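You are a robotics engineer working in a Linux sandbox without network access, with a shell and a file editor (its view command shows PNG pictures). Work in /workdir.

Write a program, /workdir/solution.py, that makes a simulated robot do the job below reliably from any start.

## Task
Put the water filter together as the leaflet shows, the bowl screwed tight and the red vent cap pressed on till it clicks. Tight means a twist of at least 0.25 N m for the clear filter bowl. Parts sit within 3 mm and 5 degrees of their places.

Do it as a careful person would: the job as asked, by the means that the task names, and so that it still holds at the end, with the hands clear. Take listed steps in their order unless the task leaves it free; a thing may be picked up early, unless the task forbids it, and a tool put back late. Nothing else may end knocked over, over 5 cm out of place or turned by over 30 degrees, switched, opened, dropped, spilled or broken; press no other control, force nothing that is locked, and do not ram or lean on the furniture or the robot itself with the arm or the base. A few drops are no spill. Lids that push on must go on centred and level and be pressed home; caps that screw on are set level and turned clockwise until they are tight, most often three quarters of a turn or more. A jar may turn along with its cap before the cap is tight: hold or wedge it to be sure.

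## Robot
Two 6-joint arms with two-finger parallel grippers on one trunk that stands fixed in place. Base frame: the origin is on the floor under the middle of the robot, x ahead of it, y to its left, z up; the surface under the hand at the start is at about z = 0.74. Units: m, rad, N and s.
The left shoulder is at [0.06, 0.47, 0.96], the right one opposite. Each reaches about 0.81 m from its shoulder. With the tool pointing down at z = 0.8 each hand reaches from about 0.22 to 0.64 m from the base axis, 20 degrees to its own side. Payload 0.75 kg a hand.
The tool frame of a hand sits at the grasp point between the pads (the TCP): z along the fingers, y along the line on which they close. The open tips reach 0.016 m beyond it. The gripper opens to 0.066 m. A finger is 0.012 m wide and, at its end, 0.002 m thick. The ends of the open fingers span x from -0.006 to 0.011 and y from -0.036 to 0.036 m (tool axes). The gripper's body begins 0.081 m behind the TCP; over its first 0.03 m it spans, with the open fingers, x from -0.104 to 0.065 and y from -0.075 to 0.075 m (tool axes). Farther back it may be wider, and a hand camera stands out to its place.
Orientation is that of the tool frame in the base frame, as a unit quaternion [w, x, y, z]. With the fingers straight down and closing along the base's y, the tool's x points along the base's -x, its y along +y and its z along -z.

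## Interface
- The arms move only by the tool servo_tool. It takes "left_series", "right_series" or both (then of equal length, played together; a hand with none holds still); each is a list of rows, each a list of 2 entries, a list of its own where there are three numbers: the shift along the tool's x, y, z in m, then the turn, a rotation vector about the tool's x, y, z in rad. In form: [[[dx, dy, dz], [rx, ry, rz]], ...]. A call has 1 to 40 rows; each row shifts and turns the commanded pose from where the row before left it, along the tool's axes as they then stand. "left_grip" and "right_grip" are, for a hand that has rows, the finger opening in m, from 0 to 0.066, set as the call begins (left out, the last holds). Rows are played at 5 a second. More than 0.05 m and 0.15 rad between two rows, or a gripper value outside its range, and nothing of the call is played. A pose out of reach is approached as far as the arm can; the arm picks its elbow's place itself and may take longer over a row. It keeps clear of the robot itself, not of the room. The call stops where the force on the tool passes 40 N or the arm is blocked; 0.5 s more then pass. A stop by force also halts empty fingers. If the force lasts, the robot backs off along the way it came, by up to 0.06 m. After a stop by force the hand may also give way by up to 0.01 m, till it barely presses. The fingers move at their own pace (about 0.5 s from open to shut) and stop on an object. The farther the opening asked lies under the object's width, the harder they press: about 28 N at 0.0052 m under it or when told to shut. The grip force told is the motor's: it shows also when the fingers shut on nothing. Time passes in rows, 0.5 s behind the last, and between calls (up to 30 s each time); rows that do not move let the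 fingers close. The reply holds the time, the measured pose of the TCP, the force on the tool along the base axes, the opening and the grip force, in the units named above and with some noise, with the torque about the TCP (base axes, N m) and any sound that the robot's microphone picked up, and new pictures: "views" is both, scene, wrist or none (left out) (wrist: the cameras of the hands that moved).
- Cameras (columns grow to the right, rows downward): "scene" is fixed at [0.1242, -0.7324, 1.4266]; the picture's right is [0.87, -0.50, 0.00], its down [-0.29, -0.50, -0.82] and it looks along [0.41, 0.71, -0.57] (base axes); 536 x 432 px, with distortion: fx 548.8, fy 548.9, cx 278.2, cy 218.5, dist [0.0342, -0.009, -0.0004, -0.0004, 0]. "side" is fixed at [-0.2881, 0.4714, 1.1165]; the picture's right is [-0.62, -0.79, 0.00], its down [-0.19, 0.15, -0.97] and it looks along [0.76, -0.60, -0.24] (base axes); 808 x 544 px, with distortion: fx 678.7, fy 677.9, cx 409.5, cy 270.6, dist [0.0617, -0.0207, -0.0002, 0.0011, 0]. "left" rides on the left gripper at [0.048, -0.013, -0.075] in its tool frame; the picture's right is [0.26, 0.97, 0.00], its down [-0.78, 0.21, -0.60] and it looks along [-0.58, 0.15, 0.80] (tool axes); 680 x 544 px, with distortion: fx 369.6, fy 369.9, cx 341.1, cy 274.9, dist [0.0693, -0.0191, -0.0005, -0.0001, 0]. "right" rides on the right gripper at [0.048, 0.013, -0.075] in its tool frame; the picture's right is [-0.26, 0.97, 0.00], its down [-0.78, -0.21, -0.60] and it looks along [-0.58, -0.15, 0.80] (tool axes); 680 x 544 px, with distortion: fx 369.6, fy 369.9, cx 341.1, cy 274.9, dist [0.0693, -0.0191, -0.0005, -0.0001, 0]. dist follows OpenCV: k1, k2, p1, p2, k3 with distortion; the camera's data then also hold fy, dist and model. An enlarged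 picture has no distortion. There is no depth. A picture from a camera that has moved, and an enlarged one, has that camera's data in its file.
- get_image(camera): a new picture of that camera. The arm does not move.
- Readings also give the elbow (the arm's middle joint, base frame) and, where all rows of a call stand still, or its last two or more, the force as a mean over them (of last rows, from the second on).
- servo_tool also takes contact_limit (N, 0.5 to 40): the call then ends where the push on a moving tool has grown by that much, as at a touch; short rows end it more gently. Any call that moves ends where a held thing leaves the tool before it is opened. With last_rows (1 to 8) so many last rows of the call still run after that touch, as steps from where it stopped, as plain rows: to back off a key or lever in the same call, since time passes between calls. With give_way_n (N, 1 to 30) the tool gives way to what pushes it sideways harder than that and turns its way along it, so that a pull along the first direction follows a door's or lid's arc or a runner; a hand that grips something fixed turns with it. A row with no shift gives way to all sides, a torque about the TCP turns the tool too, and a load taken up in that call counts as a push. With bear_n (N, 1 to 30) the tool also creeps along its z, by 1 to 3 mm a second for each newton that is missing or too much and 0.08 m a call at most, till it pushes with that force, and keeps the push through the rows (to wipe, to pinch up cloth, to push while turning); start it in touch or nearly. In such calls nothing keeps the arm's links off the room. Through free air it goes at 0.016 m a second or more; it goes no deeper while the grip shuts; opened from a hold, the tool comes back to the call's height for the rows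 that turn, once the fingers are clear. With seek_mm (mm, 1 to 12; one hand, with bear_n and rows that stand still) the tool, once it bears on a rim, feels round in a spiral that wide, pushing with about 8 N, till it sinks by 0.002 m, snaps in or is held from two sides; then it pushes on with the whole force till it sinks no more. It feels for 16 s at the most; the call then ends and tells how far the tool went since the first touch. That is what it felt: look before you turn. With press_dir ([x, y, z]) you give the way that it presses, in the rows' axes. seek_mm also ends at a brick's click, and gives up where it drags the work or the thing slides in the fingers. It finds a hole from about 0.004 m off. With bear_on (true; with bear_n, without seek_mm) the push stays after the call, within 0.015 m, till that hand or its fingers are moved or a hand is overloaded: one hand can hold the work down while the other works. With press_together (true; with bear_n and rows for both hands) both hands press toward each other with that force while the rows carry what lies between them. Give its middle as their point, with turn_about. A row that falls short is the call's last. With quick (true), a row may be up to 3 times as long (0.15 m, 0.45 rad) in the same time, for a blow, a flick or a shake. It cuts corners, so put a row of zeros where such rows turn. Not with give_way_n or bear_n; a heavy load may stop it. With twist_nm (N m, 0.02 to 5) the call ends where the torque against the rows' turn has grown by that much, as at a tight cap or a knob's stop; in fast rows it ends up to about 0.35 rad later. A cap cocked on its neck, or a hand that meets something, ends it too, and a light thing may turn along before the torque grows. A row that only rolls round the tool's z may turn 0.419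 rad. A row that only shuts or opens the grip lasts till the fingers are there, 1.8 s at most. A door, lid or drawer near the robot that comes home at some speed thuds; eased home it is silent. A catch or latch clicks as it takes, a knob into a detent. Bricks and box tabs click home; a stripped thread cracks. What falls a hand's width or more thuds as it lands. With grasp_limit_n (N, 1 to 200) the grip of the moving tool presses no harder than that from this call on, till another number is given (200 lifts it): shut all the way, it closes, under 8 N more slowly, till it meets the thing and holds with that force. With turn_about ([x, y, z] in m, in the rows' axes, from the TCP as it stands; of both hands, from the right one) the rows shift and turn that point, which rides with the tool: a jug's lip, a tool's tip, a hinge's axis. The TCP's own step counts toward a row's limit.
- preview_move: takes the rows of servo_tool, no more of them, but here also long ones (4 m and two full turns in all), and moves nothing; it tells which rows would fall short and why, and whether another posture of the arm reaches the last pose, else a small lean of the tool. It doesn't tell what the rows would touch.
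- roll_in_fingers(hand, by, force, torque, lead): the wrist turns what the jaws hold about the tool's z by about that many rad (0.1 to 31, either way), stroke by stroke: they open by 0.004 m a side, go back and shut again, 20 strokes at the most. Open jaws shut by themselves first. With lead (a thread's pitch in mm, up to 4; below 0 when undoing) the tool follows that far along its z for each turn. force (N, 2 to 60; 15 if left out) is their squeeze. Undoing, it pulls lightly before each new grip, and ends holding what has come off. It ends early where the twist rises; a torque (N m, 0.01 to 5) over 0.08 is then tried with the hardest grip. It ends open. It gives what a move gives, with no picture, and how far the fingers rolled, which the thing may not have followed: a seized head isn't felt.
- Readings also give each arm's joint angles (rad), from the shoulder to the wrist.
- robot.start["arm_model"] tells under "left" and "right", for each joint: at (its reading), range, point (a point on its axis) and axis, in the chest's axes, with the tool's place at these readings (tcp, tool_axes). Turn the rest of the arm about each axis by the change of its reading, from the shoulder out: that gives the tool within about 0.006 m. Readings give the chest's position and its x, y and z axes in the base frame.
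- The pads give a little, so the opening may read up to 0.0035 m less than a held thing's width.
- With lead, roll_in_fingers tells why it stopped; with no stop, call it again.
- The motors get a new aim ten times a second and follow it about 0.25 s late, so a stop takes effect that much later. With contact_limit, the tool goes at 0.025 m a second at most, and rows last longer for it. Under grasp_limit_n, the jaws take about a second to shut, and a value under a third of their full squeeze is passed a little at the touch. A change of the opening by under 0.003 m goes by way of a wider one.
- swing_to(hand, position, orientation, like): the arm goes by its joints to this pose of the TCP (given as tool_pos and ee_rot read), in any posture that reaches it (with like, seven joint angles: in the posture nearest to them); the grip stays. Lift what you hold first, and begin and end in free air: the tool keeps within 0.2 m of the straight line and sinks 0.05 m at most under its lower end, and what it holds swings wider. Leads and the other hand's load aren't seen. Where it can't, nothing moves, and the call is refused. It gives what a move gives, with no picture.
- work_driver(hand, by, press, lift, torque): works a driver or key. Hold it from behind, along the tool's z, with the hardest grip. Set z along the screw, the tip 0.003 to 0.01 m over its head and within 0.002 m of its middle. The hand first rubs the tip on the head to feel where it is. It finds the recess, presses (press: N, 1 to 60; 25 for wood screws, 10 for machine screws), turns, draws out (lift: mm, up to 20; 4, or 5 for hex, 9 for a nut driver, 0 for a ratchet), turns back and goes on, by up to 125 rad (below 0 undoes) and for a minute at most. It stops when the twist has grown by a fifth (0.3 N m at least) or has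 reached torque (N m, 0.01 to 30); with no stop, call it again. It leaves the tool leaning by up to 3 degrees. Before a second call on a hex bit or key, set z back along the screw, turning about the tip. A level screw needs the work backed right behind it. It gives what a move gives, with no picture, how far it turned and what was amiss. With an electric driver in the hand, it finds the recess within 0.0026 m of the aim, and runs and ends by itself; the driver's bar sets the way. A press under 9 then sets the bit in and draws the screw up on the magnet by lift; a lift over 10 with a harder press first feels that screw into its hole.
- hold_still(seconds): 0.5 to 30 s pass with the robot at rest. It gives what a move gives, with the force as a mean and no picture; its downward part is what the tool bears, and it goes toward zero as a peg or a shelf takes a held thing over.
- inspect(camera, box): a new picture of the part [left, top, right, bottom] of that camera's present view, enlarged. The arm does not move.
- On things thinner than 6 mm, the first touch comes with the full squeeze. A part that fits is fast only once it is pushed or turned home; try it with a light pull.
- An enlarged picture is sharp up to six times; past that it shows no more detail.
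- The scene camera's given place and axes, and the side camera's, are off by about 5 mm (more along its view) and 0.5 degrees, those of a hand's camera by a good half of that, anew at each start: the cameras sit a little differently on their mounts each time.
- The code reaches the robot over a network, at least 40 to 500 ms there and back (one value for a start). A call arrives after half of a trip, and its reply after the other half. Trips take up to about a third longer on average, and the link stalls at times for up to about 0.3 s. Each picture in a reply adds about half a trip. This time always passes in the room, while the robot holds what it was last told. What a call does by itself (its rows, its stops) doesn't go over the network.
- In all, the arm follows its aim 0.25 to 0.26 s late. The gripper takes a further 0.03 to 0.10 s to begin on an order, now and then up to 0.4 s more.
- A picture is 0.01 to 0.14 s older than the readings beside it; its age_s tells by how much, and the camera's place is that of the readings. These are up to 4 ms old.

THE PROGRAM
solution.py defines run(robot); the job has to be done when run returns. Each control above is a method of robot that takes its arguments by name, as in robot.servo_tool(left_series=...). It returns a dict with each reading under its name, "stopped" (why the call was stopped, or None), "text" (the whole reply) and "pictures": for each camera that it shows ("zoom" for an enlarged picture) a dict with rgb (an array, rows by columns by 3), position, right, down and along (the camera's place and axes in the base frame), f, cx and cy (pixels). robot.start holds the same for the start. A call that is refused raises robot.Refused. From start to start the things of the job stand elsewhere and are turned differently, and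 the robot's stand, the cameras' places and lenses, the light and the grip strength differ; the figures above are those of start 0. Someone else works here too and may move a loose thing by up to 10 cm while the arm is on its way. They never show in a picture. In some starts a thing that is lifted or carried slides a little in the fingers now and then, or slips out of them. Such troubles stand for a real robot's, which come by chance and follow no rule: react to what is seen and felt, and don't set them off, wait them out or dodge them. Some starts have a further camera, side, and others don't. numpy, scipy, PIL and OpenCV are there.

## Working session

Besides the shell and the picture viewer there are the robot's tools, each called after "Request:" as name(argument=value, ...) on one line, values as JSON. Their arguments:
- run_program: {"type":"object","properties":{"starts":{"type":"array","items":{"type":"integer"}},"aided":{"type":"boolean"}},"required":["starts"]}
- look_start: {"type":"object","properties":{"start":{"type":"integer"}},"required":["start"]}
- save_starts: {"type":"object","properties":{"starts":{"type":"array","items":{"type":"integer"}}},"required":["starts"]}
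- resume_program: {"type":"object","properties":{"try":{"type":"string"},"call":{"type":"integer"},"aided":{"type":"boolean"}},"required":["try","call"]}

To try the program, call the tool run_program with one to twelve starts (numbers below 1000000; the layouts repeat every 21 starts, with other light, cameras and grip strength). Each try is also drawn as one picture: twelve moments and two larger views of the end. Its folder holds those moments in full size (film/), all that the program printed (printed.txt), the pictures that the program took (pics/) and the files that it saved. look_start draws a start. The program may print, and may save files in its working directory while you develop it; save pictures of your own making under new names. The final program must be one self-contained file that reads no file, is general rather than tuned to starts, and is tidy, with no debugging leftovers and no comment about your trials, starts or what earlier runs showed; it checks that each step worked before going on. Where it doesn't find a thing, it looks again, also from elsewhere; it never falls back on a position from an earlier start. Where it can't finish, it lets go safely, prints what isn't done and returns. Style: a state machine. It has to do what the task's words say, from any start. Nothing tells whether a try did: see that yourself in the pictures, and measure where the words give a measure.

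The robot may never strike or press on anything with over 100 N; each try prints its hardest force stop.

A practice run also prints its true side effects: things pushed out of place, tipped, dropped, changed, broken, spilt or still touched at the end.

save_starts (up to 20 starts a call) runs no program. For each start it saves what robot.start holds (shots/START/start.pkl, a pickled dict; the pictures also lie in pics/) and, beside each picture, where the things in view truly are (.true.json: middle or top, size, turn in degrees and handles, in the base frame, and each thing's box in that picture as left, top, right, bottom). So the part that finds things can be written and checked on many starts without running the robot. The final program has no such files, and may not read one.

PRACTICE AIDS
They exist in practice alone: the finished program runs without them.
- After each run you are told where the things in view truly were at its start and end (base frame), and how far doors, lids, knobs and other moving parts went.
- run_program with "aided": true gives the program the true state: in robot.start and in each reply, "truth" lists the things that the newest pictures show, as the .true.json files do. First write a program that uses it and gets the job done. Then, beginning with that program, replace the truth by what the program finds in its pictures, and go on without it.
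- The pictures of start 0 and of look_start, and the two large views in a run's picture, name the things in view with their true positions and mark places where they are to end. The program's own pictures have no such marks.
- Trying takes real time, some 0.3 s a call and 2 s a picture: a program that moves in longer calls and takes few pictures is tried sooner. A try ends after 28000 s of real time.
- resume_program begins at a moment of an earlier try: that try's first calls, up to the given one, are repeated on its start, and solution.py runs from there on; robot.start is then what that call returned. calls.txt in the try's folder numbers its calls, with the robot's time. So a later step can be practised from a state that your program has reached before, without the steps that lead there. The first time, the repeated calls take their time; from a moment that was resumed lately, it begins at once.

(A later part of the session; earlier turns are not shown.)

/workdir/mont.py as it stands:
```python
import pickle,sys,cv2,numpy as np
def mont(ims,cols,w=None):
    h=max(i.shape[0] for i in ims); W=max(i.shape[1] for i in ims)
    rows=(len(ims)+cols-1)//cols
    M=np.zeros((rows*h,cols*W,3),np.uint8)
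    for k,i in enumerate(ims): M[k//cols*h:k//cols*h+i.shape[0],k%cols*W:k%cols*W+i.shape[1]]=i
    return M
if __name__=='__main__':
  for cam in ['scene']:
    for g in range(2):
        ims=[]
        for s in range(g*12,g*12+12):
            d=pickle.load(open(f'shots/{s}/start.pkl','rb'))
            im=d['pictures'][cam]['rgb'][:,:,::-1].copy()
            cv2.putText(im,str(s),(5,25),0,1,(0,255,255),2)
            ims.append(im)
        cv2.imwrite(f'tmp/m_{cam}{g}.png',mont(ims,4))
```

View /workdir/tmp/m_scene0.png

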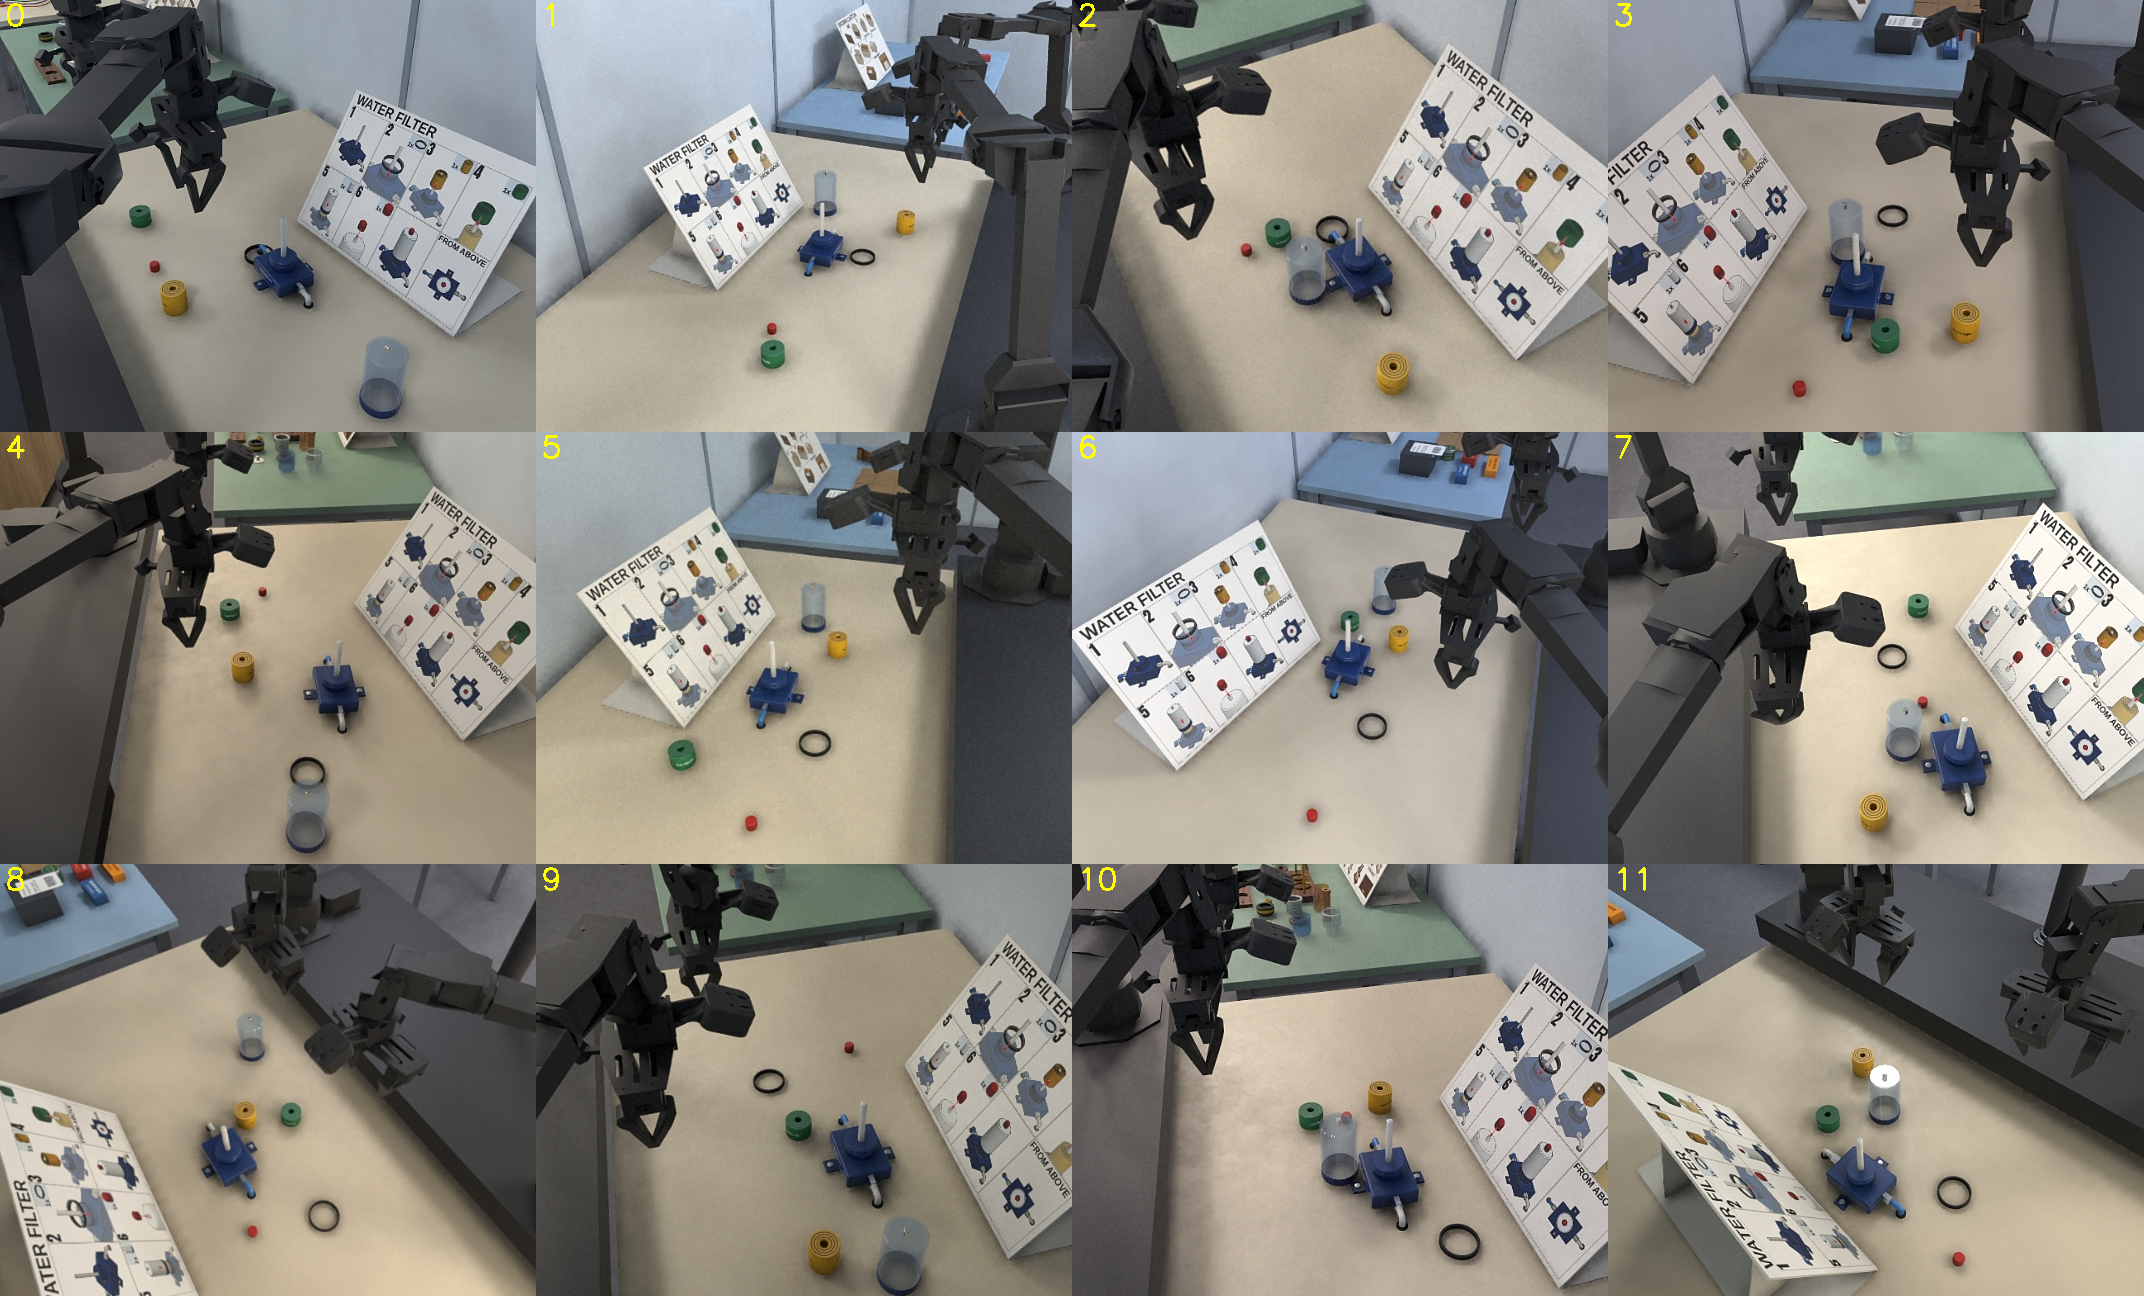

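View /workdir/tmp/m_scene1.png

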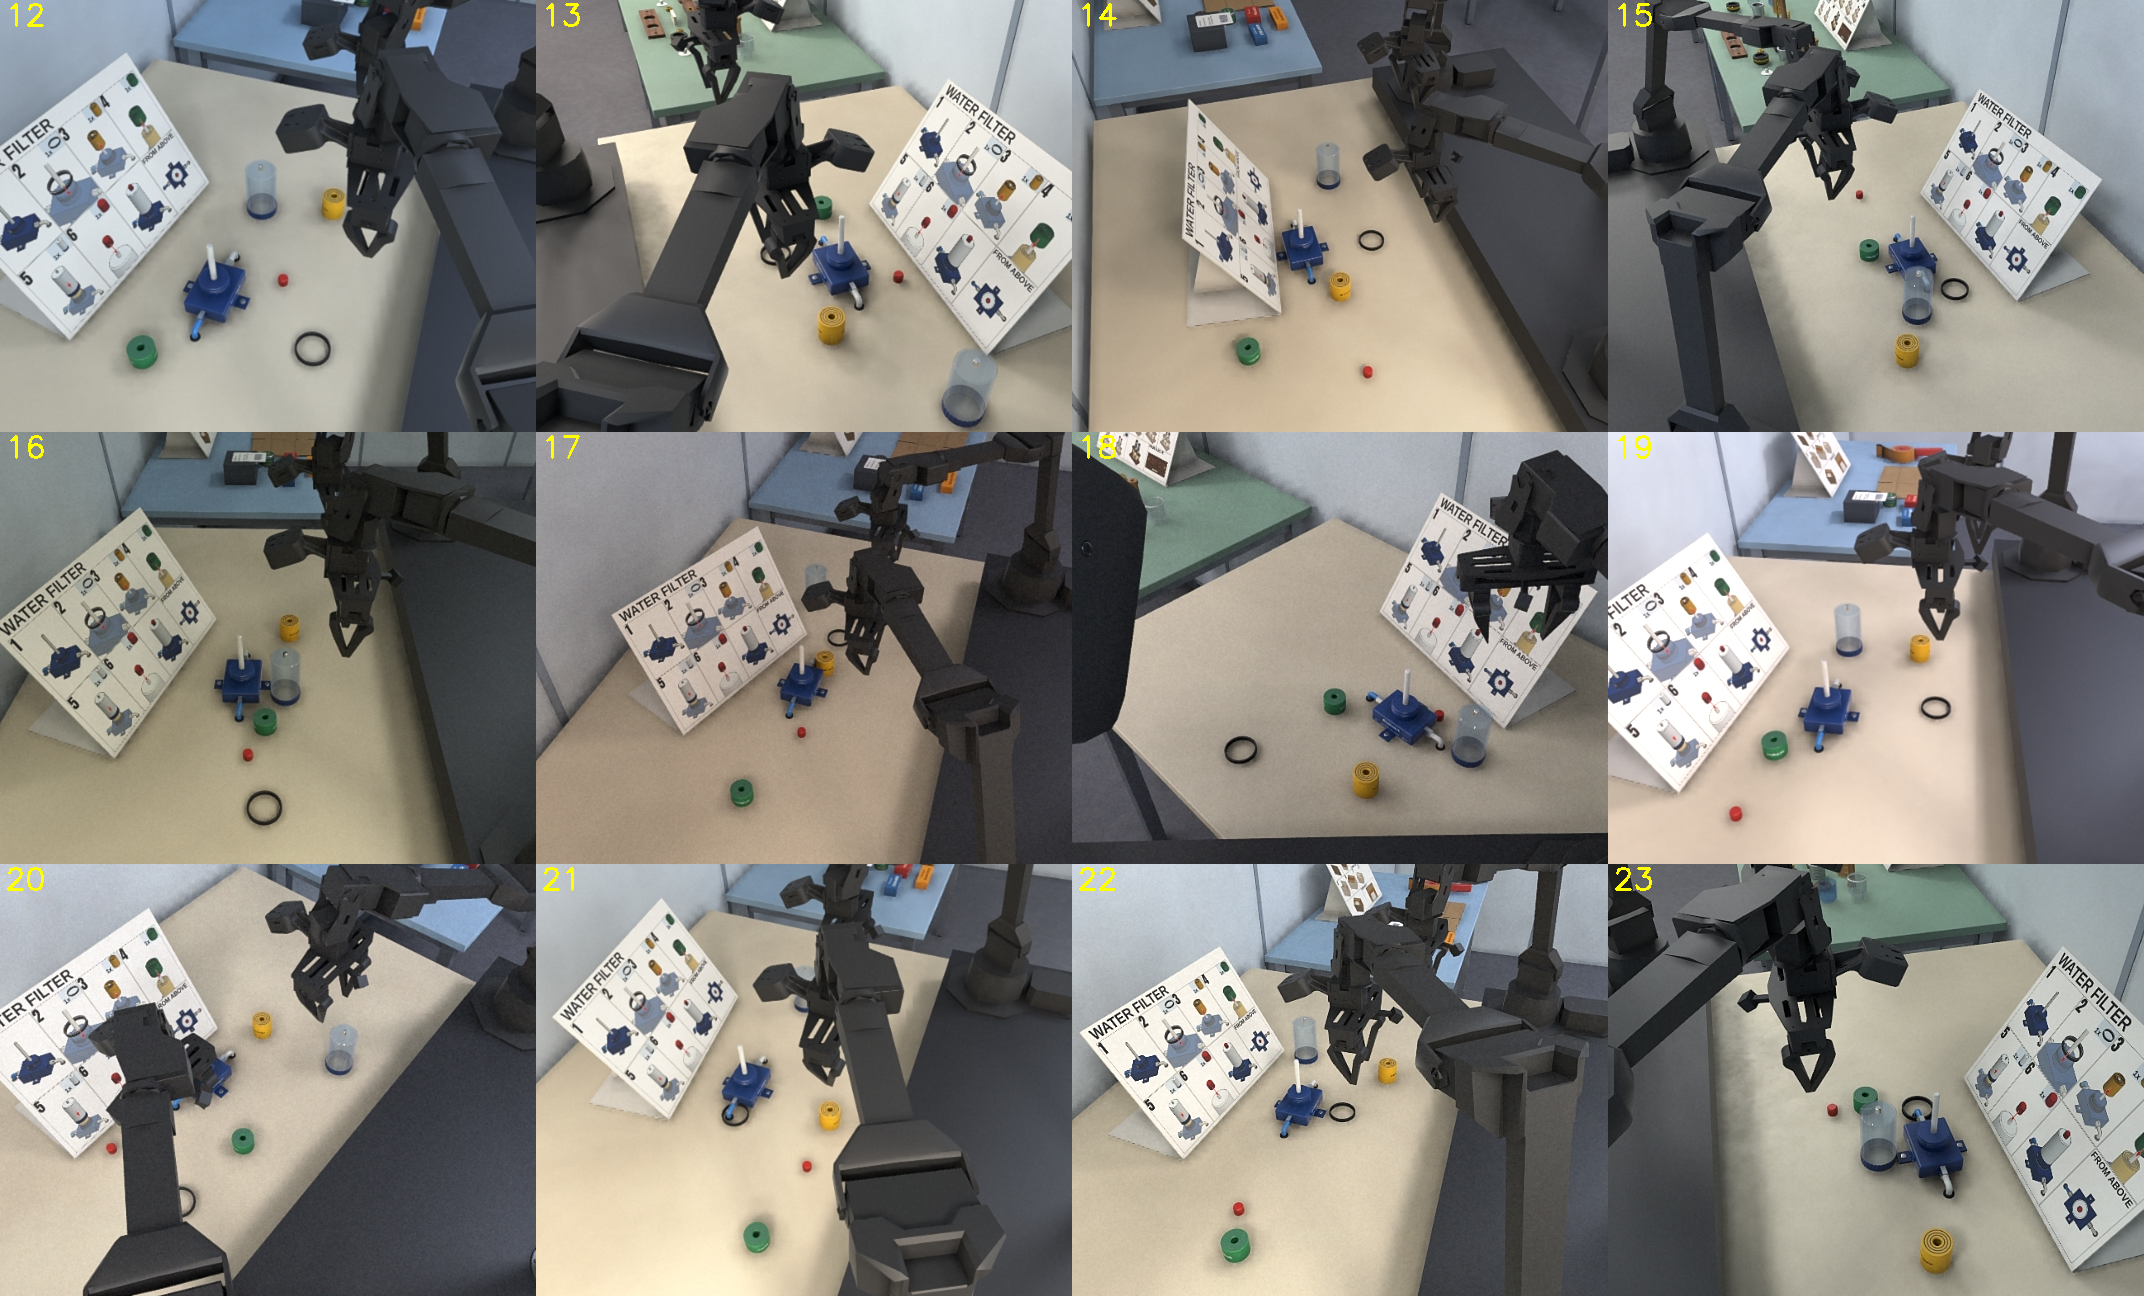

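```bash
cd /workdir; cat > solution.py <<'E'
import numpy as np
def run(robot):
    print([a for a in dir(robot) if not a.startswith('_')])
    print(robot.start.get('truth'))
    for cam,box in [('side',[160,160,420,360]),('side',[170,190,310,290]),('side',[280,170,420,270]),('side',[190,260,330,360]),('side',[290,240,430,340]),('side',[270,280,410,400]),('side',[455,255,555,340]),('scene',[235,210,335,310]),('scene',[340,330,440,425]),('scene',[130,245,210,325]),('side',[140,430,230,510]),('side',[315,420,360,455])]:
        r=robot.inspect(camera=cam,box=box)
        p=r['pictures']['zoom']
        print(r['clock'] if 'clock' in r else None,{k:(v.shape if k=='rgb' else v) for k,v in p.items()})
    print(r['text'])
    print(r.keys())
E
```

```text
(no output)
```

Request:
run_program(starts=[0], aided=true)

```text
start 0: the program ran to its end; ended at 4 s after 12 calls; force stops 0; side effects: none; picture: runs/003_start0/film.png
truly, at the start (base frame, m): black seal ring middle [0.51, 0.029, 0.744], turned -79.0 degrees; yellow softener cartridge middle [0.313, -0.025, 0.764], turned 174.0 degrees; green carbon cartridge middle [0.345, 0.261, 0.756], turned -19.0 degrees; clear filter bowl middle [0.502, -0.361, 0.799], turned -62.0 degrees; red vent cap middle [0.317, 0.095, 0.748], turned -83.0 degrees
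truly, at the end (base frame, m): black seal ring middle [0.51, 0.029, 0.744], turned -79.0 degrees; yellow softener cartridge middle [0.313, -0.025, 0.764], turned 174.0 degrees; green carbon cartridge middle [0.345, 0.261, 0.756], turned -19.0 degrees; clear filter bowl middle [0.502, -0.361, 0.799], turned -62.0 degrees; red vent cap middle [0.317, 0.095, 0.748], turned -83.0 degrees
  1.1165]), 'right': array([-0.6182, -0.786 ,  0.    ]), 'down': array([-0.1853,  0.1457, -0.9718]), 'along': array([ 0.7638, -0.6008, -0.2357]), 'f': 3701.3, 'cx': 1215.8, 'cy': 57.7, 'age_s': 0.044, 'rgb': (545, 808, 3)}
None {'position': array([-0.2881,  0.4714,  1.1165]), 'right': array([-0.6182, -0.786 ,  0.    ]), 'down': array([-0.1853,  0.1457, -0.9718]), 'along': array([ 0.7638, -0.6008, -0.2357]), 'f': 3695.4, 'cx': 673.2, 'cy': 166.9, 'age_s': 0.046, 'rgb': (545, 808, 3)}
None {'position': array([-0.2881,  0.4714,  1.1165]), 'right': array([-0.6182, -0.786 ,  0.    ]), 'down': array([-0.1853,  0.1457, -0.9718]), 'along': array([ 0.7638, -0.6008, -0.2357]), 'f': 3086.5, 'cx': 719.3, 'cy': -42.8, 'age_s': 0.049, 'rgb': (545, 808, 3)}
None {'position': array([-0.2881,  0.4714,  1.1165]), 'right': array([-0.6182, -0.786 ,  0.    ]), 'down': array([-0.1853,  0.1457, -0.9718]), 'along': array([ 0.7638, -0.6008, -0.2357]), 'f': 4351.4, 'cx': -206.5, 'cy': 99.8, 'age_s': 0.042, 'rgb': (545, 808, 3)}
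None {'position': array([ 0.1242, -0.7324,  1.4266]), 'right': array([ 0.8654, -0.5011,  0.    ]), 'down': array([-0.2878, -0.497 , -0.8186]), 'along': array([ 0.4102,  0.7085, -0.5743]), 'f': 2383.1, 'cx': 238.4, 'cy': 36.7, 'age_s': 0.047, 'rgb': (434, 536, 3)}
None {'position': array([ 0.1242, -0.7324,  1.4266]), 'right': array([ 0.8654, -0.5011,  0.    ]), 'down': array([-0.2878, -0.497 , -0.8186]), 'along': array([ 0.4102,  0.7085, -0.5743]), 'f': 2522.3, 'cx': -244.1, 'cy': -510.8, 'age_s': 0.04, 'rgb': (434, 536, 3)}
None {'position': array([ 0.1242, -0.7324,  1.4266]), 'right': array([ 0.8654, -0.5011,  0.    ]), 'down': array([-0.2878, -0.497 , -0.8186]), 'along': array([ 0.4102,  0.7085, -0.5743]), 'f': 2979.5, 'cx': 854.0, 'cy': -143.5, 'age_s': 0.032, 'rgb': (434, 536, 3)}
None {'position': array([-0.2881,  0.4714,  1.1165]), 'right': array([-0.6182, -0.786 ,  0.    ]), 'down': array([-0.1853,  0.1457, -0.9718]), 'along': array([ 0.7638, -0.6008, -0.2357]), 'f': 4664.1, 'cx': 1931.2, 'cy': -1085.3, 'age_s': 0.024, 'rgb': (545, 808, 3)}
None {'position': array([-0.2881,  0.4714,  1.1165]), 'right': array([-0.6182, -0.786 ,  0.    ]), 'down': array([-0.1853,  0.1457, -0.9718]), 'along': array([ 0.7638, -0.6008, -0.2357]), 'f': 10617.8, 'cx': 1526.7, 'cy': -2331.1, 'age_s': 0.037, 'rgb': (545, 808, 3)}
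15.64 times; it has an f, cx and cy of its own
dict_keys(['stopped', 'text', '15.64 times; it has an f, cx and cy of its own', 'truth', 'pictures'])
```

```bash
cd /workdir; ls -R runs/003_start0 | head -60; head -c 1500 runs/003_start0/printed.txt; cat runs/003_start0/calls.txt; python3 -c "
import cv2,glob
from mont import mont
fs=sorted(glob.glob('runs/003_start0/pics/*zoom*.png'))
ims=[cv2.imread(f) for f in fs]
cv2.imwrite('tmp/a.png',mont(ims[:6],2))
cv2.imwrite('tmp/b.png',mont(ims[6:],2))
"
```

```text
runs/003_start0:
calls.txt
film
film.png
pics
printed.txt
solution.py

runs/003_start0/film:
00_0s.png
01_0s.png
02_0s.png
03_0s.png
04_0s.png
05_0s.png
06_4s.png
07_4s.png
08_4s.png
09_4s.png
10_4s.png
11_4s.png

runs/003_start0/pics:
000_left.json
000_left.png
000_right.json
000_right.png
000_scene.json
000_scene.png
000_side.json
000_side.png
001_zoom.json
001_zoom.png
002_zoom.json
002_zoom.png
003_zoom.json
003_zoom.png
004_zoom.json
004_zoom.png
005_zoom.json
005_zoom.png
006_zoom.json
006_zoom.png
007_zoom.json
007_zoom.png
008_zoom.json
008_zoom.png
009_zoom.json
009_zoom.png
010_zoom.json
010_zoom.png
011_zoom.json
011_zoom.png
012_zoom.json
012_zoom.png
['Refused', 'start']
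[{'name': 'black seal ring', 'centre': [0.51, 0.029, 0.744], 'size': [0.059, 0.059, 0.008], 'yaw': -79.0, 'tilt': 0, 'foot_top_z': [0.74, 0.748]}, {'name': 'yellow softener cartridge', 'centre': [0.313, -0.025, 0.764], 'size': [0.044, 0.044, 0.048], 'yaw': 174.0, 'tilt': 0, 'foot_top_z': [0.74, 0.788]}, {'name': 'green carbon cartridge', 'centre': [0.345, 0.261, 0.756], 'size': [0.044, 0.044, 0.032], 'yaw': -19.0, 'tilt': 0, 'foot_top_z': [0.74, 0.772]}, {'name': 'clear filter bowl', 'centre': [0.502, -0.361, 0.799], 'size': [0.059, 0.059, 0.119], 'yaw': -62.0, 'tilt': 0, 'foot_top_z': [0.74, 0.859]}, {'name': 'red vent cap', 'centre': [0.317, 0.095, 0.748], 'size': [0.018, 0.018, 0.017], 'yaw': -83.0, 'tilt': 0, 'foot_top_z': [0.74, 0.757]}]
None {'position': array([-0.2881,  0.4714,  1.1165]), 'right': array([-0.6182, -0.786 ,  0.    ]), 'down': array([-0.1853,  0.1457, -0.9718]), 'along': array([ 0.7638, -0.6008, -0.2357]), 'f': 1849.9, 'cx': 727.3, 'cy': 301.2, 'age_s': 0.045, 'rgb': (545, 808, 3)}
None {'position': array([-0.2881,  0.4714,  1.1165]), 'right': array([-0.6182, -0.786 ,  0.    ]), 'down': array([-0.1853,  0.1457, -0.9718]), 'along': array([ 0.7638, -0.6008, -0.2357]), 'f': 3701.3, 'cx': 1323.7, 'cy': 439.0, 'age_s': 0.048, 'rgb': (545, 808, 3)}
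None {'position': array([-0.2881,  0.4714,  1.1165]), 'right': array([-0.6182, -0.786 ,  0.    ]), 'down': array([-0.1853,  0.1457, -0.9718]), 'along': array([ 0.7638, -0.6008, -0.2357]), 'f': 361 0.2 s inspect
2 0.6 s inspect
3 0.9 s inspect
4 1.3 s inspect
5 1.7 s inspect
6 2.0 s inspect
7 2.4 s inspect
8 2.8 s inspect
9 3.1 s inspect
10 3.5 s inspect
11 3.8 s inspect
12 4.2 s inspect
```

View /workdir/tmp/a.png

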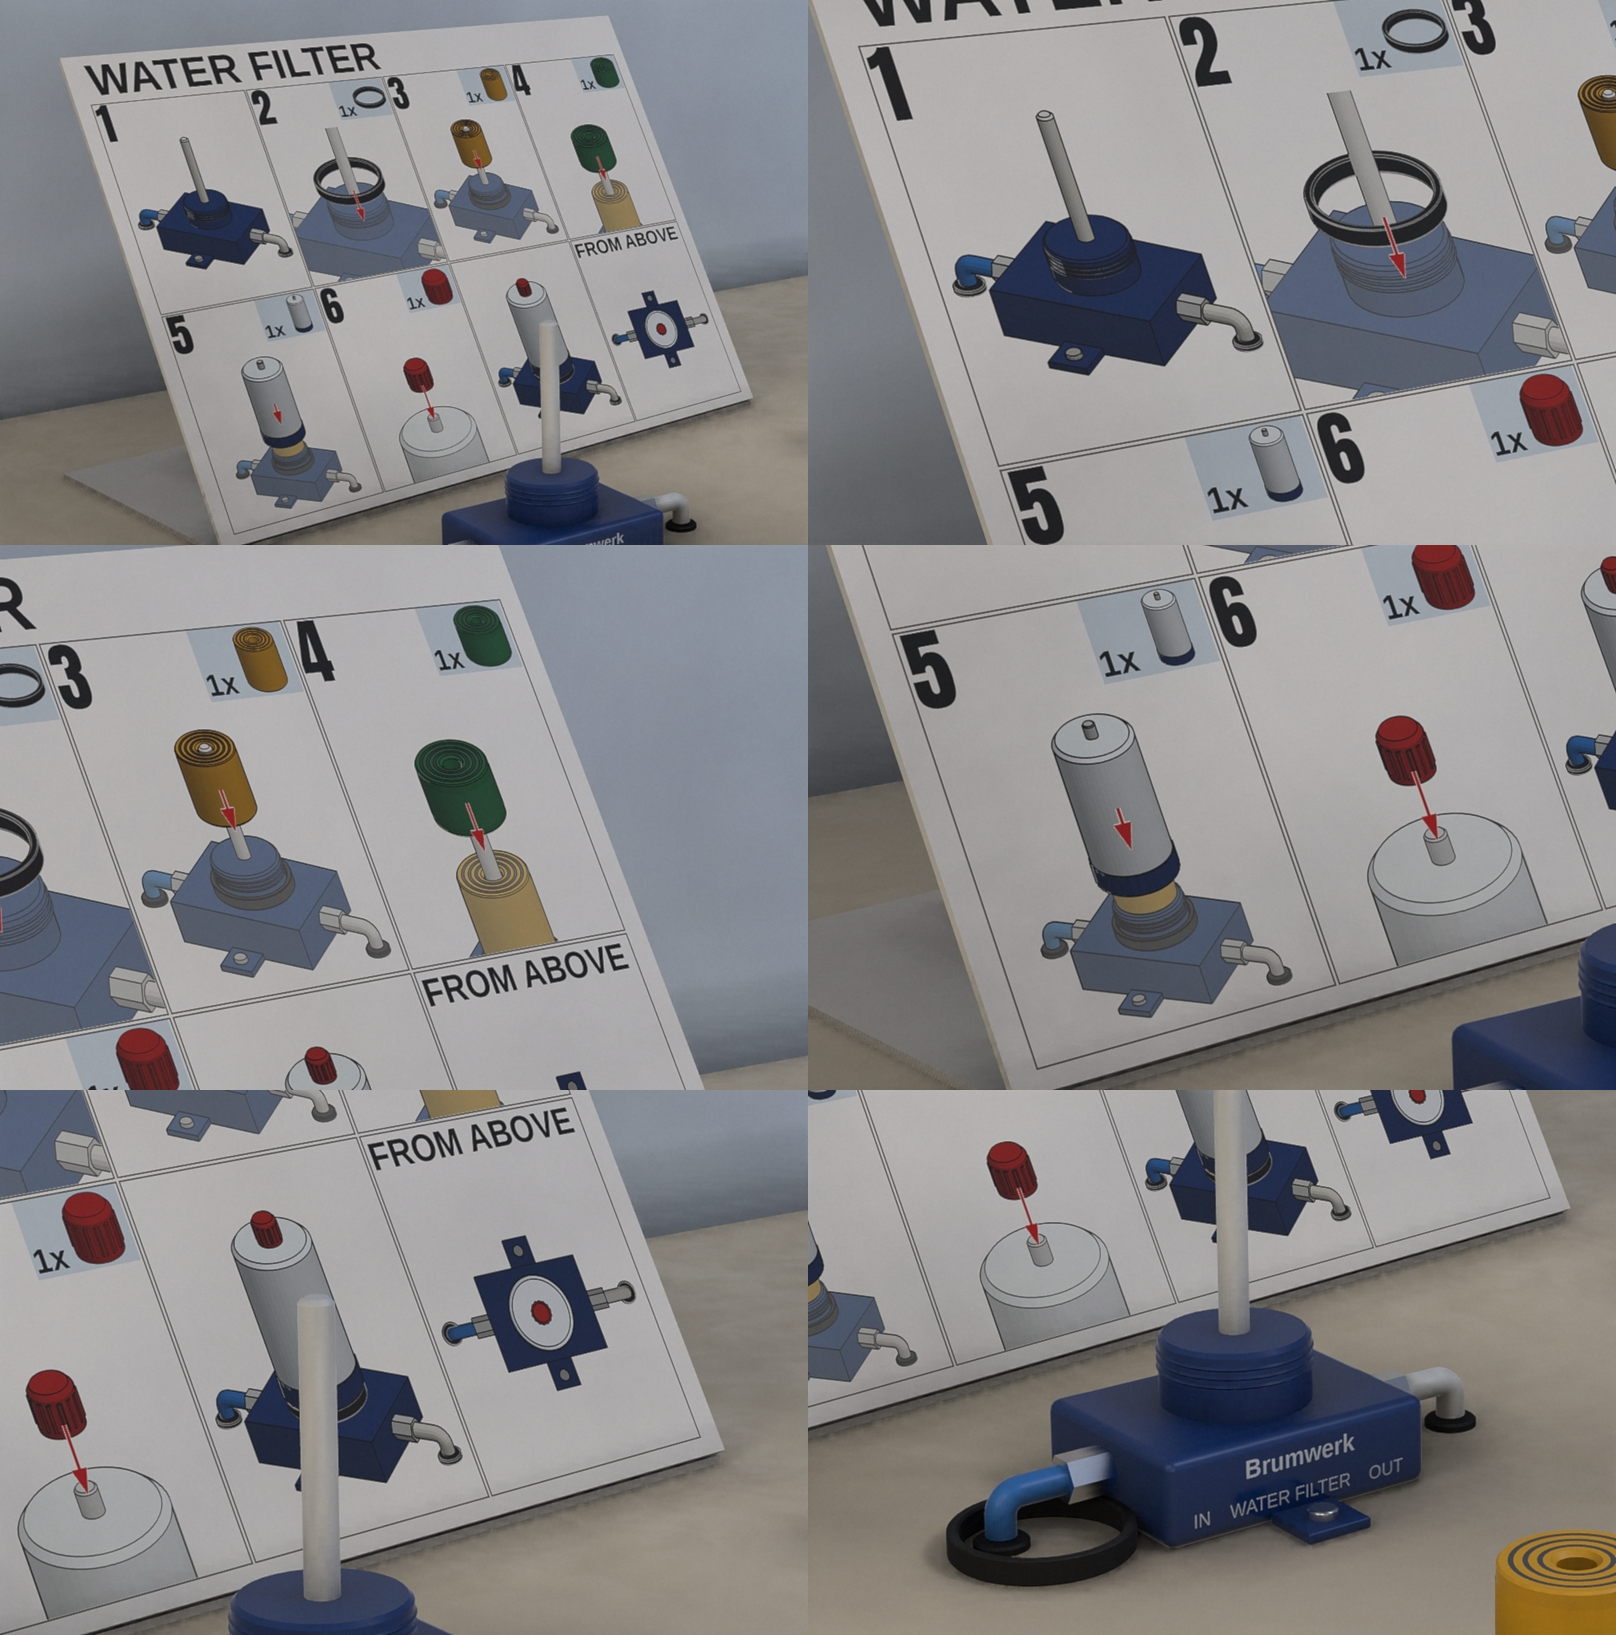

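View /workdir/tmp/b.png

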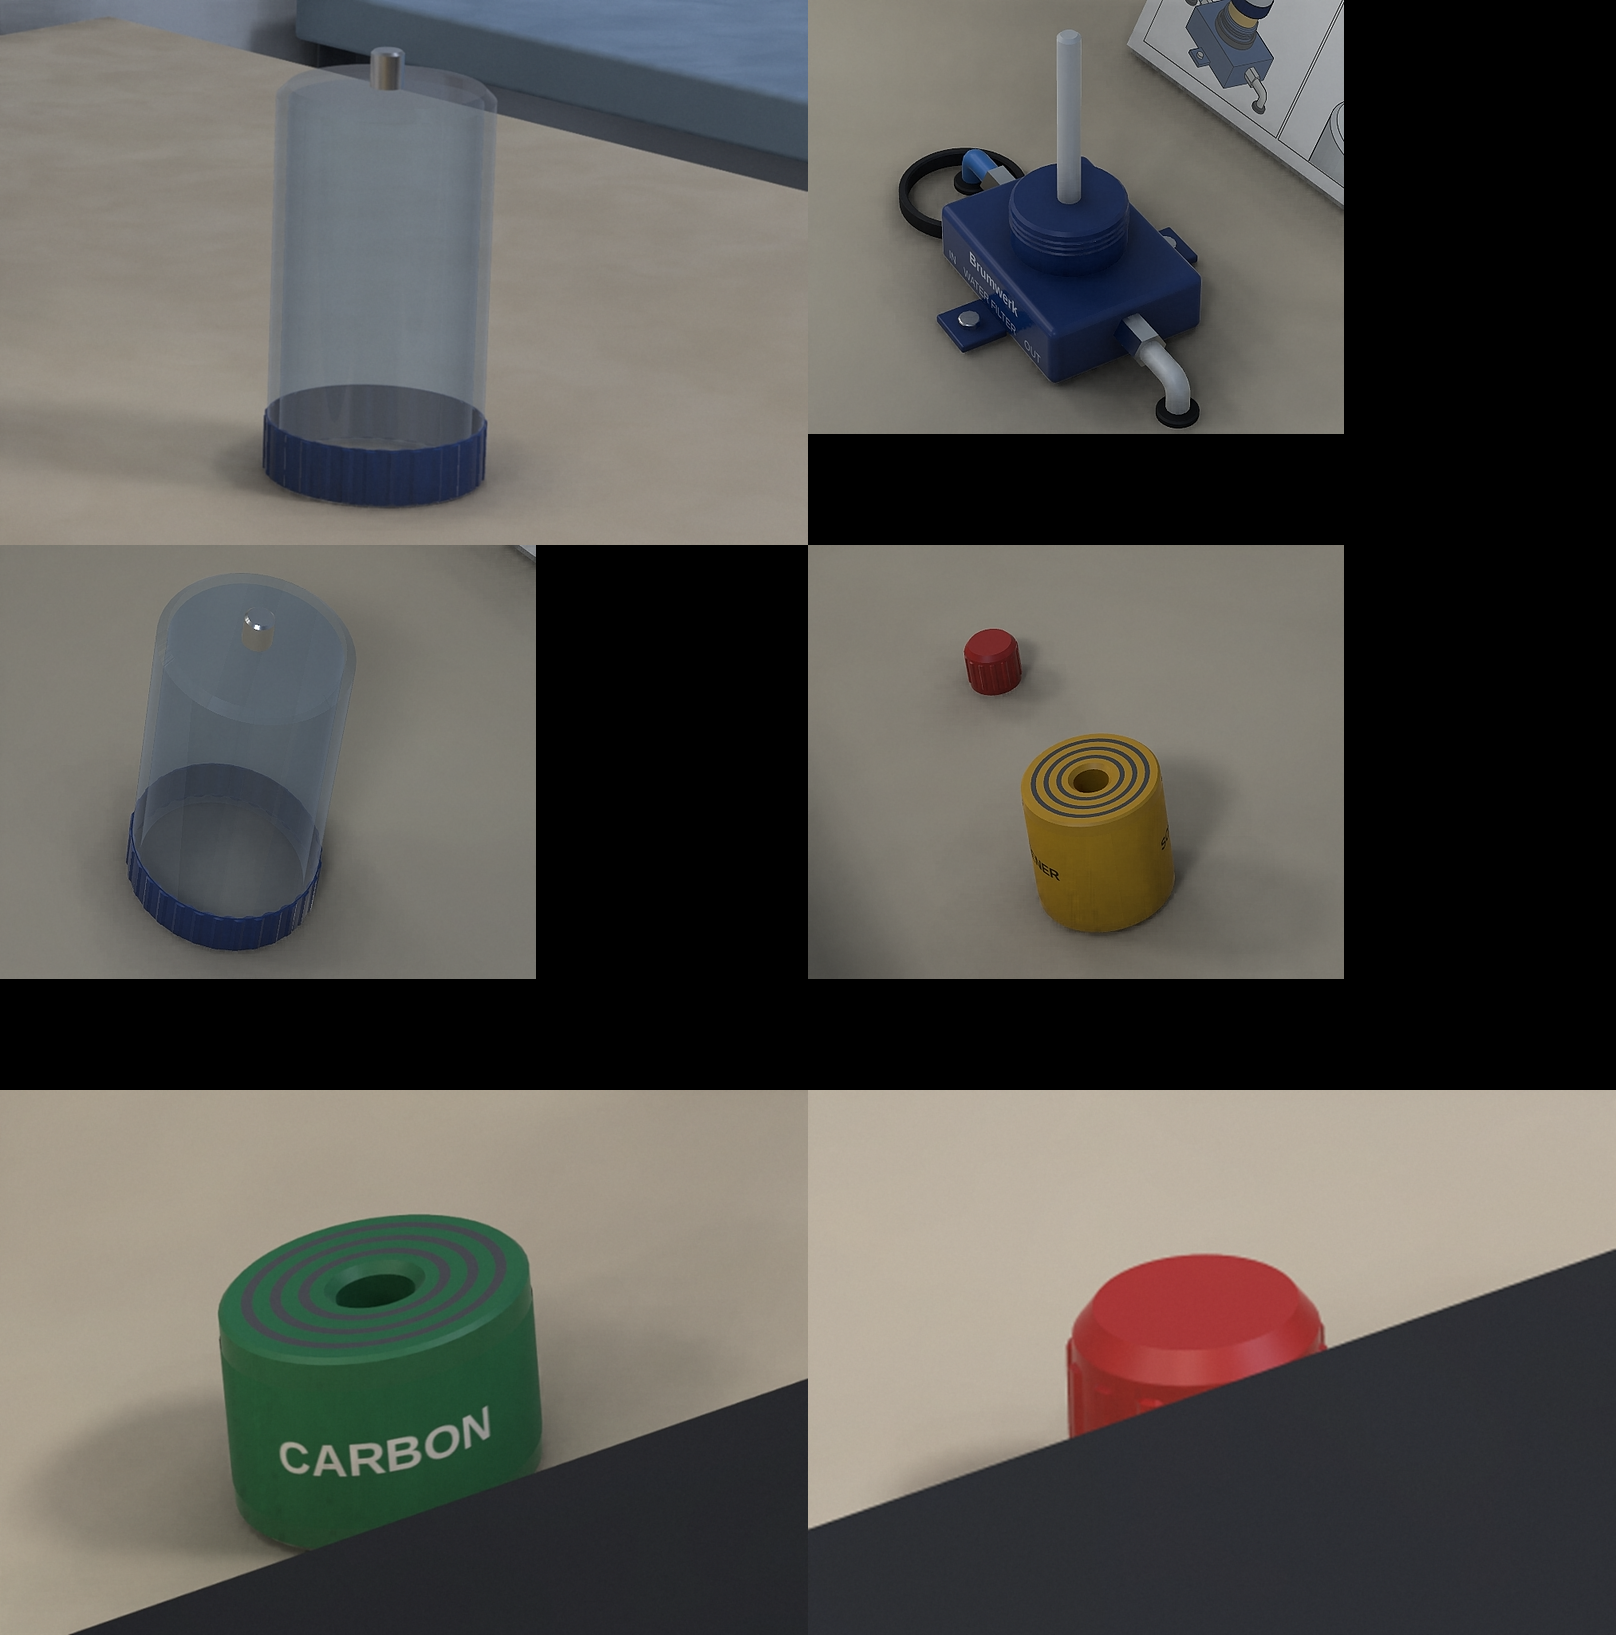

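```bash
cd /workdir; cat > dev.py <<'E'
import json,pickle,glob,cv2,numpy as np
np.set_printoptions(precision=4,suppress=True,linewidth=170)
def loadpic(path):
    p=json.load(open(path[:-4]+'.json'))
    p={k:(np.array(v) if isinstance(v,list) else v) for k,v in p.items()}
    p['rgb']=cv2.imread(path)[:,:,::-1].copy()
    return p
def start(s): return pickle.load(open(f'shots/{s}/start.pkl','rb'))
def truth(s):
    T={}
    for f in glob.glob(f'shots/{s}/pics/*.true.json'):
        for t in json.load(open(f))['things']: T[t['name'].split()[0]]=t
    return T
def mont(ims,cols):
    h=max(i.shape[0] for i in ims); W=max(i.shape[1] for i in ims)
    rows=(len(ims)+cols-1)//cols
    M=np.zeros((rows*h,cols*W,3),np.uint8)
    for k,i in enumerate(ims): M[k//cols*h:k//cols*h+i.shape[0],k%cols*W:k%cols*W+i.shape[1]]=i
    return M
E
cat > t1.py <<'E'
from dev import *
def ray(p,u,v):
    d=p['right']*(u-p['cx'])/p['f']+p['down']*(v-p['cy'])/p['f']+p['along']; return p['position'],d/np.linalg.norm(d)
def tri(rs):
    A=sum(np.eye(3)-np.outer(d,d) for o,d in rs); b=sum((np.eye(3)-np.outer(d,d))@o for o,d in rs)
    x=np.linalg.solve(A,b); return x,[np.linalg.norm(np.cross(x-o,d)) for o,d in rs]
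P=lambda n:loadpic(f'runs/003_start0/pics/{n:03d}_zoom.png')
print('tube top',tri([ray(P(8),261,36),ray(P(5),317,210)]))
print('tube foot',tri([ray(P(8),261,197),ray(P(6),426,238)]))
print('corner top',tri([ray(P(8),241,337),ray(P(6),612,318)]))
print('corner bot',tri([ray(P(8),246,381),ray(P(6),611,392)]))
print('corner2 top',tri([ray(P(8),134,207),ray(P(6),362,378)]))
print('bolt',tri([ray(P(8),161,318),ray(P(6),516,421)]))
print('grommet',tri([ray(P(8),370,411),ray(P(6),642,329)]))
print('grommet2',tri([ray(P(8),164,183),ray(P(6),194,452)]))
print('stud',tri([ray(P(9),259,70),ray(P(7),388,50)]))
E
python3 t1.py
```

```text
tube top (array([ 0.5299, -0.05  ,  0.8703]), [np.float64(0.0001653554252973688), np.float64(0.00016535542529711624)])
tube foot (array([ 0.5306, -0.0501,  0.7866]), [np.float64(0.0005657761152046185), np.float64(0.0005657761152047123)])
corner top (array([ 0.4929, -0.0974,  0.7596]), [np.float64(0.0003675747127106249), np.float64(0.00036757471271063667)])
corner bot (array([ 0.495 , -0.0977,  0.7333]), [np.float64(0.0010255705849891979), np.float64(0.0010255705849888793)])
corner2 top (array([ 0.4941, -0.0016,  0.7611]), [np.float64(6.268710632069757e-05), np.float64(6.268710632080556e-05)])
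bolt (array([ 0.4807, -0.0501,  0.739 ]), [np.float64(0.000333318773045823), np.float64(0.00033331877304561573)])
grommet (array([ 0.5309, -0.1386,  0.7345]), [np.float64(0.00028635325430969026), np.float64(0.0002863532543095769)])
grommet2 (array([0.5305, 0.0381, 0.7338]), [np.float64(0.0008692310687697135), np.float64(0.0008692310687697173)])
stud (array([ 0.5119, -0.3614,  0.8533]), [np.float64(0.0004862740461841827), np.float64(0.0004862740461838464)])
```

```bash
cd /workdir; cat > t2.py <<'E'
from dev import *
def proj(p,X):
    d=X-p['position']; z=d@p['along']; x=d@p['right']/z; y=d@p['down']/z
    if 'dist' in p:
        k1,k2,p1,p2,k3=p['dist']; r2=x*x+y*y; s=1+k1*r2+k2*r2*r2
        x,y=x*s+2*p1*x*y+p2*(r2+2*x*x),y*s+p1*(r2+2*y*y)+2*p2*x*y
    return np.stack([p['cx']+p['f']*x,p['cy']+p.get('fy',p['f'])*y],-1)
gx,gy=np.meshgrid(np.arange(.3,.75,.004),np.arange(-.45,.45,.004),indexing='ij')
G=np.stack([gx,gy,0*gx+.74],-1).reshape(-1,3)
off=np.array([[a,b,c] for a in(-.03,0,.03) for b in (-.03,0,.03) for c in (.005,.025)]+[[a,b,.05] for a,b in((.02,0),(-.02,0),(0,.02),(0,-.02))])
for s in range(21):
    d=start(s); tot=0
    for c in ['scene','side']:
        p=d['pictures'][c]; im=p['rgb'].astype(np.float32)+6
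        m=((np.log(im[...,2]/im[...,0])>.6)&(im[...,1]<110)).astype(np.float32); m=cv2.GaussianBlur(m,(0,0),3)
        uv=proj(p,G[:,None]+off).astype(np.float32)
        tot=tot+cv2.remap(m,uv[...,0],uv[...,1],1).mean(1)
    h=G[tot.argmax()]; T=truth(s)
    D=lambda q,sg:np.hypot(q[0]-.06,q[1]-.47*sg)
    print(s,h[:2],round(tot.max(),2),'headL %.3f R %.3f'%(D(h,1),D(h,-1)),' '.join('%s %.2f/%.2f(%.2f)'%(n[:3],D(T[n]['centre'],1),D(T[n]['centre'],-1),np.hypot(*(h-T[n]['centre'])[:2])) for n in ['black','yellow','green','clear','red']))
E
python3 t2.py
```

```text
0 [ 0.528 -0.054] 1.38 headL 0.703 R 0.626 bla 0.63/0.67(0.08) yel 0.56/0.51(0.22) gre 0.35/0.78(0.36) cle 0.94/0.46(0.31) red 0.45/0.62(0.26)
1 [ 0.508 -0.058] 1.47 headL 0.692 R 0.609 bla 0.65/0.54(0.08) yel 0.76/0.39(0.22) gre 0.45/0.89(0.37) cle 0.89/0.57(0.20) red 0.51/0.85(0.30)
2 [ 0.528 -0.05 ] 1.44 headL 0.700 R 0.629 bla 0.63/0.70(0.10) yel 0.82/0.46(0.20) gre 0.54/0.67(0.16) cle 0.63/0.57(0.10) red 0.50/0.64(0.20)
3 [ 0.52  -0.058] 1.5 headL 0.700 R 0.618 bla 0.85/0.48(0.21) yel 0.55/0.55(0.19) gre 0.59/0.65(0.11) cle 0.79/0.60(0.09) red 0.60/0.79(0.21)
4 [ 0.56  -0.026] 0.92 headL 0.704 R 0.669 bla 0.78/0.53(0.16) yel 0.53/0.63(0.19) gre 0.38/0.79(0.34) cle 0.86/0.46(0.27) red 0.42/0.89(0.37)
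5 [ 0.52  -0.058] 1.24 headL 0.700 R 0.618 bla 0.54/0.63(0.16) yel 0.78/0.44(0.19) gre 0.65/0.84(0.23) cle 0.90/0.47(0.26) red 0.46/0.82(0.31)
6 [ 0.568 -0.106] 1.61 headL 0.768 R 0.625 bla 0.60/0.65(0.17) yel 0.79/0.50(0.13) gre 0.89/0.60(0.13) cle 0.93/0.52(0.21) red 0.50/0.85(0.36)
7 [ 0.512 -0.062] 1.2 headL 0.698 R 0.609 bla 0.48/0.77(0.27) yel 0.67/0.46(0.16) gre 0.49/0.91(0.38) cle 0.61/0.60(0.10) red 0.58/0.69(0.14)
8 [0.52  0.002] 1.44 headL 0.656 R 0.659 bla 0.46/0.76(0.22) yel 0.66/0.56(0.10) gre 0.57/0.55(0.16) cle 0.74/0.38(0.28) red 0.59/0.80(0.16)
9 [0.564 0.046] 1.18 headL 0.659 R 0.721 bla 0.45/0.84(0.24) yel 0.71/0.54(0.19) gre 0.54/0.74(0.12) cle 0.80/0.59(0.20) red 0.60/0.98(0.28)
10 [ 0.512 -0.038] 0.58 headL 0.680 R 0.625 bla 0.81/0.63(0.13) yel 0.57/0.82(0.23) gre 0.47/0.74(0.23) cle 0.58/0.64(0.10) red 0.52/0.76(0.20)
11 [0.52  0.078] 0.85 headL 0.604 R 0.715 bla 0.47/0.75(0.14) yel 0.65/0.44(0.28) gre 0.69/0.56(0.17) cle 0.58/0.55(0.17) red 0.51/0.86(0.18)
12 [0.524 0.054] 1.55 headL 0.623 R 0.700 bla 0.46/0.63(0.20) yel 0.75/0.41(0.30) gre 0.59/0.85(0.16) cle 0.79/0.55(0.23) red 0.60/0.58(0.13)
13 [0.52 0.15] 1.52 headL 0.560 R 0.772 bla 0.43/0.80(0.13) yel 0.59/0.63(0.15) gre 0.51/0.93(0.18) cle 0.83/0.60(0.33) red 0.67/0.79(0.11)
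14 [ 0.52  -0.054] 1.43 headL 0.697 R 0.620 bla 0.59/0.52(0.16) yel 0.56/0.69(0.15) gre 0.68/0.90(0.29) cle 0.81/0.40(0.24) red 0.45/0.86(0.34)
15 [ 0.516 -0.058] 1.0 headL 0.698 R 0.615 bla 0.81/0.60(0.12) yel 0.84/0.39(0.25) gre 0.60/0.61(0.10) cle 0.78/0.50(0.14) red 0.50/0.82(0.29)
16 [0.516 0.054] 1.19 headL 0.617 R 0.695 bla 0.43/0.89(0.28) yel 0.68/0.52(0.18) gre 0.51/0.75(0.11) cle 0.54/0.66(0.09) red 0.50/0.82(0.17)
17 [ 0.524 -0.058] 1.36 headL 0.703 R 0.621 bla 0.83/0.49(0.19) yel 0.73/0.55(0.07) gre 0.52/0.88(0.32) cle 0.99/0.54(0.32) red 0.57/0.69(0.15)
18 [ 0.468 -0.258] 1.49 headL 0.835 R 0.460 bla 0.55/0.62(0.31) yel 0.70/0.39(0.16) gre 0.75/0.57(0.14) cle 0.90/0.35(0.14) red 0.90/0.44(0.07)
19 [0.52  0.058] 1.56 headL 0.618 R 0.700 bla 0.53/0.54(0.21) yel 0.69/0.43(0.27) gre 0.62/0.82(0.12) cle 0.79/0.55(0.23) red 0.59/0.94(0.25)
20 [0.5   0.038] 0.75 headL 0.617 R 0.672 bla 0.36/0.81(0.28) yel 0.75/0.56(0.17) gre 0.46/0.65(0.17) cle 0.69/0.40(0.28) red 0.52/0.90(0.25)
```

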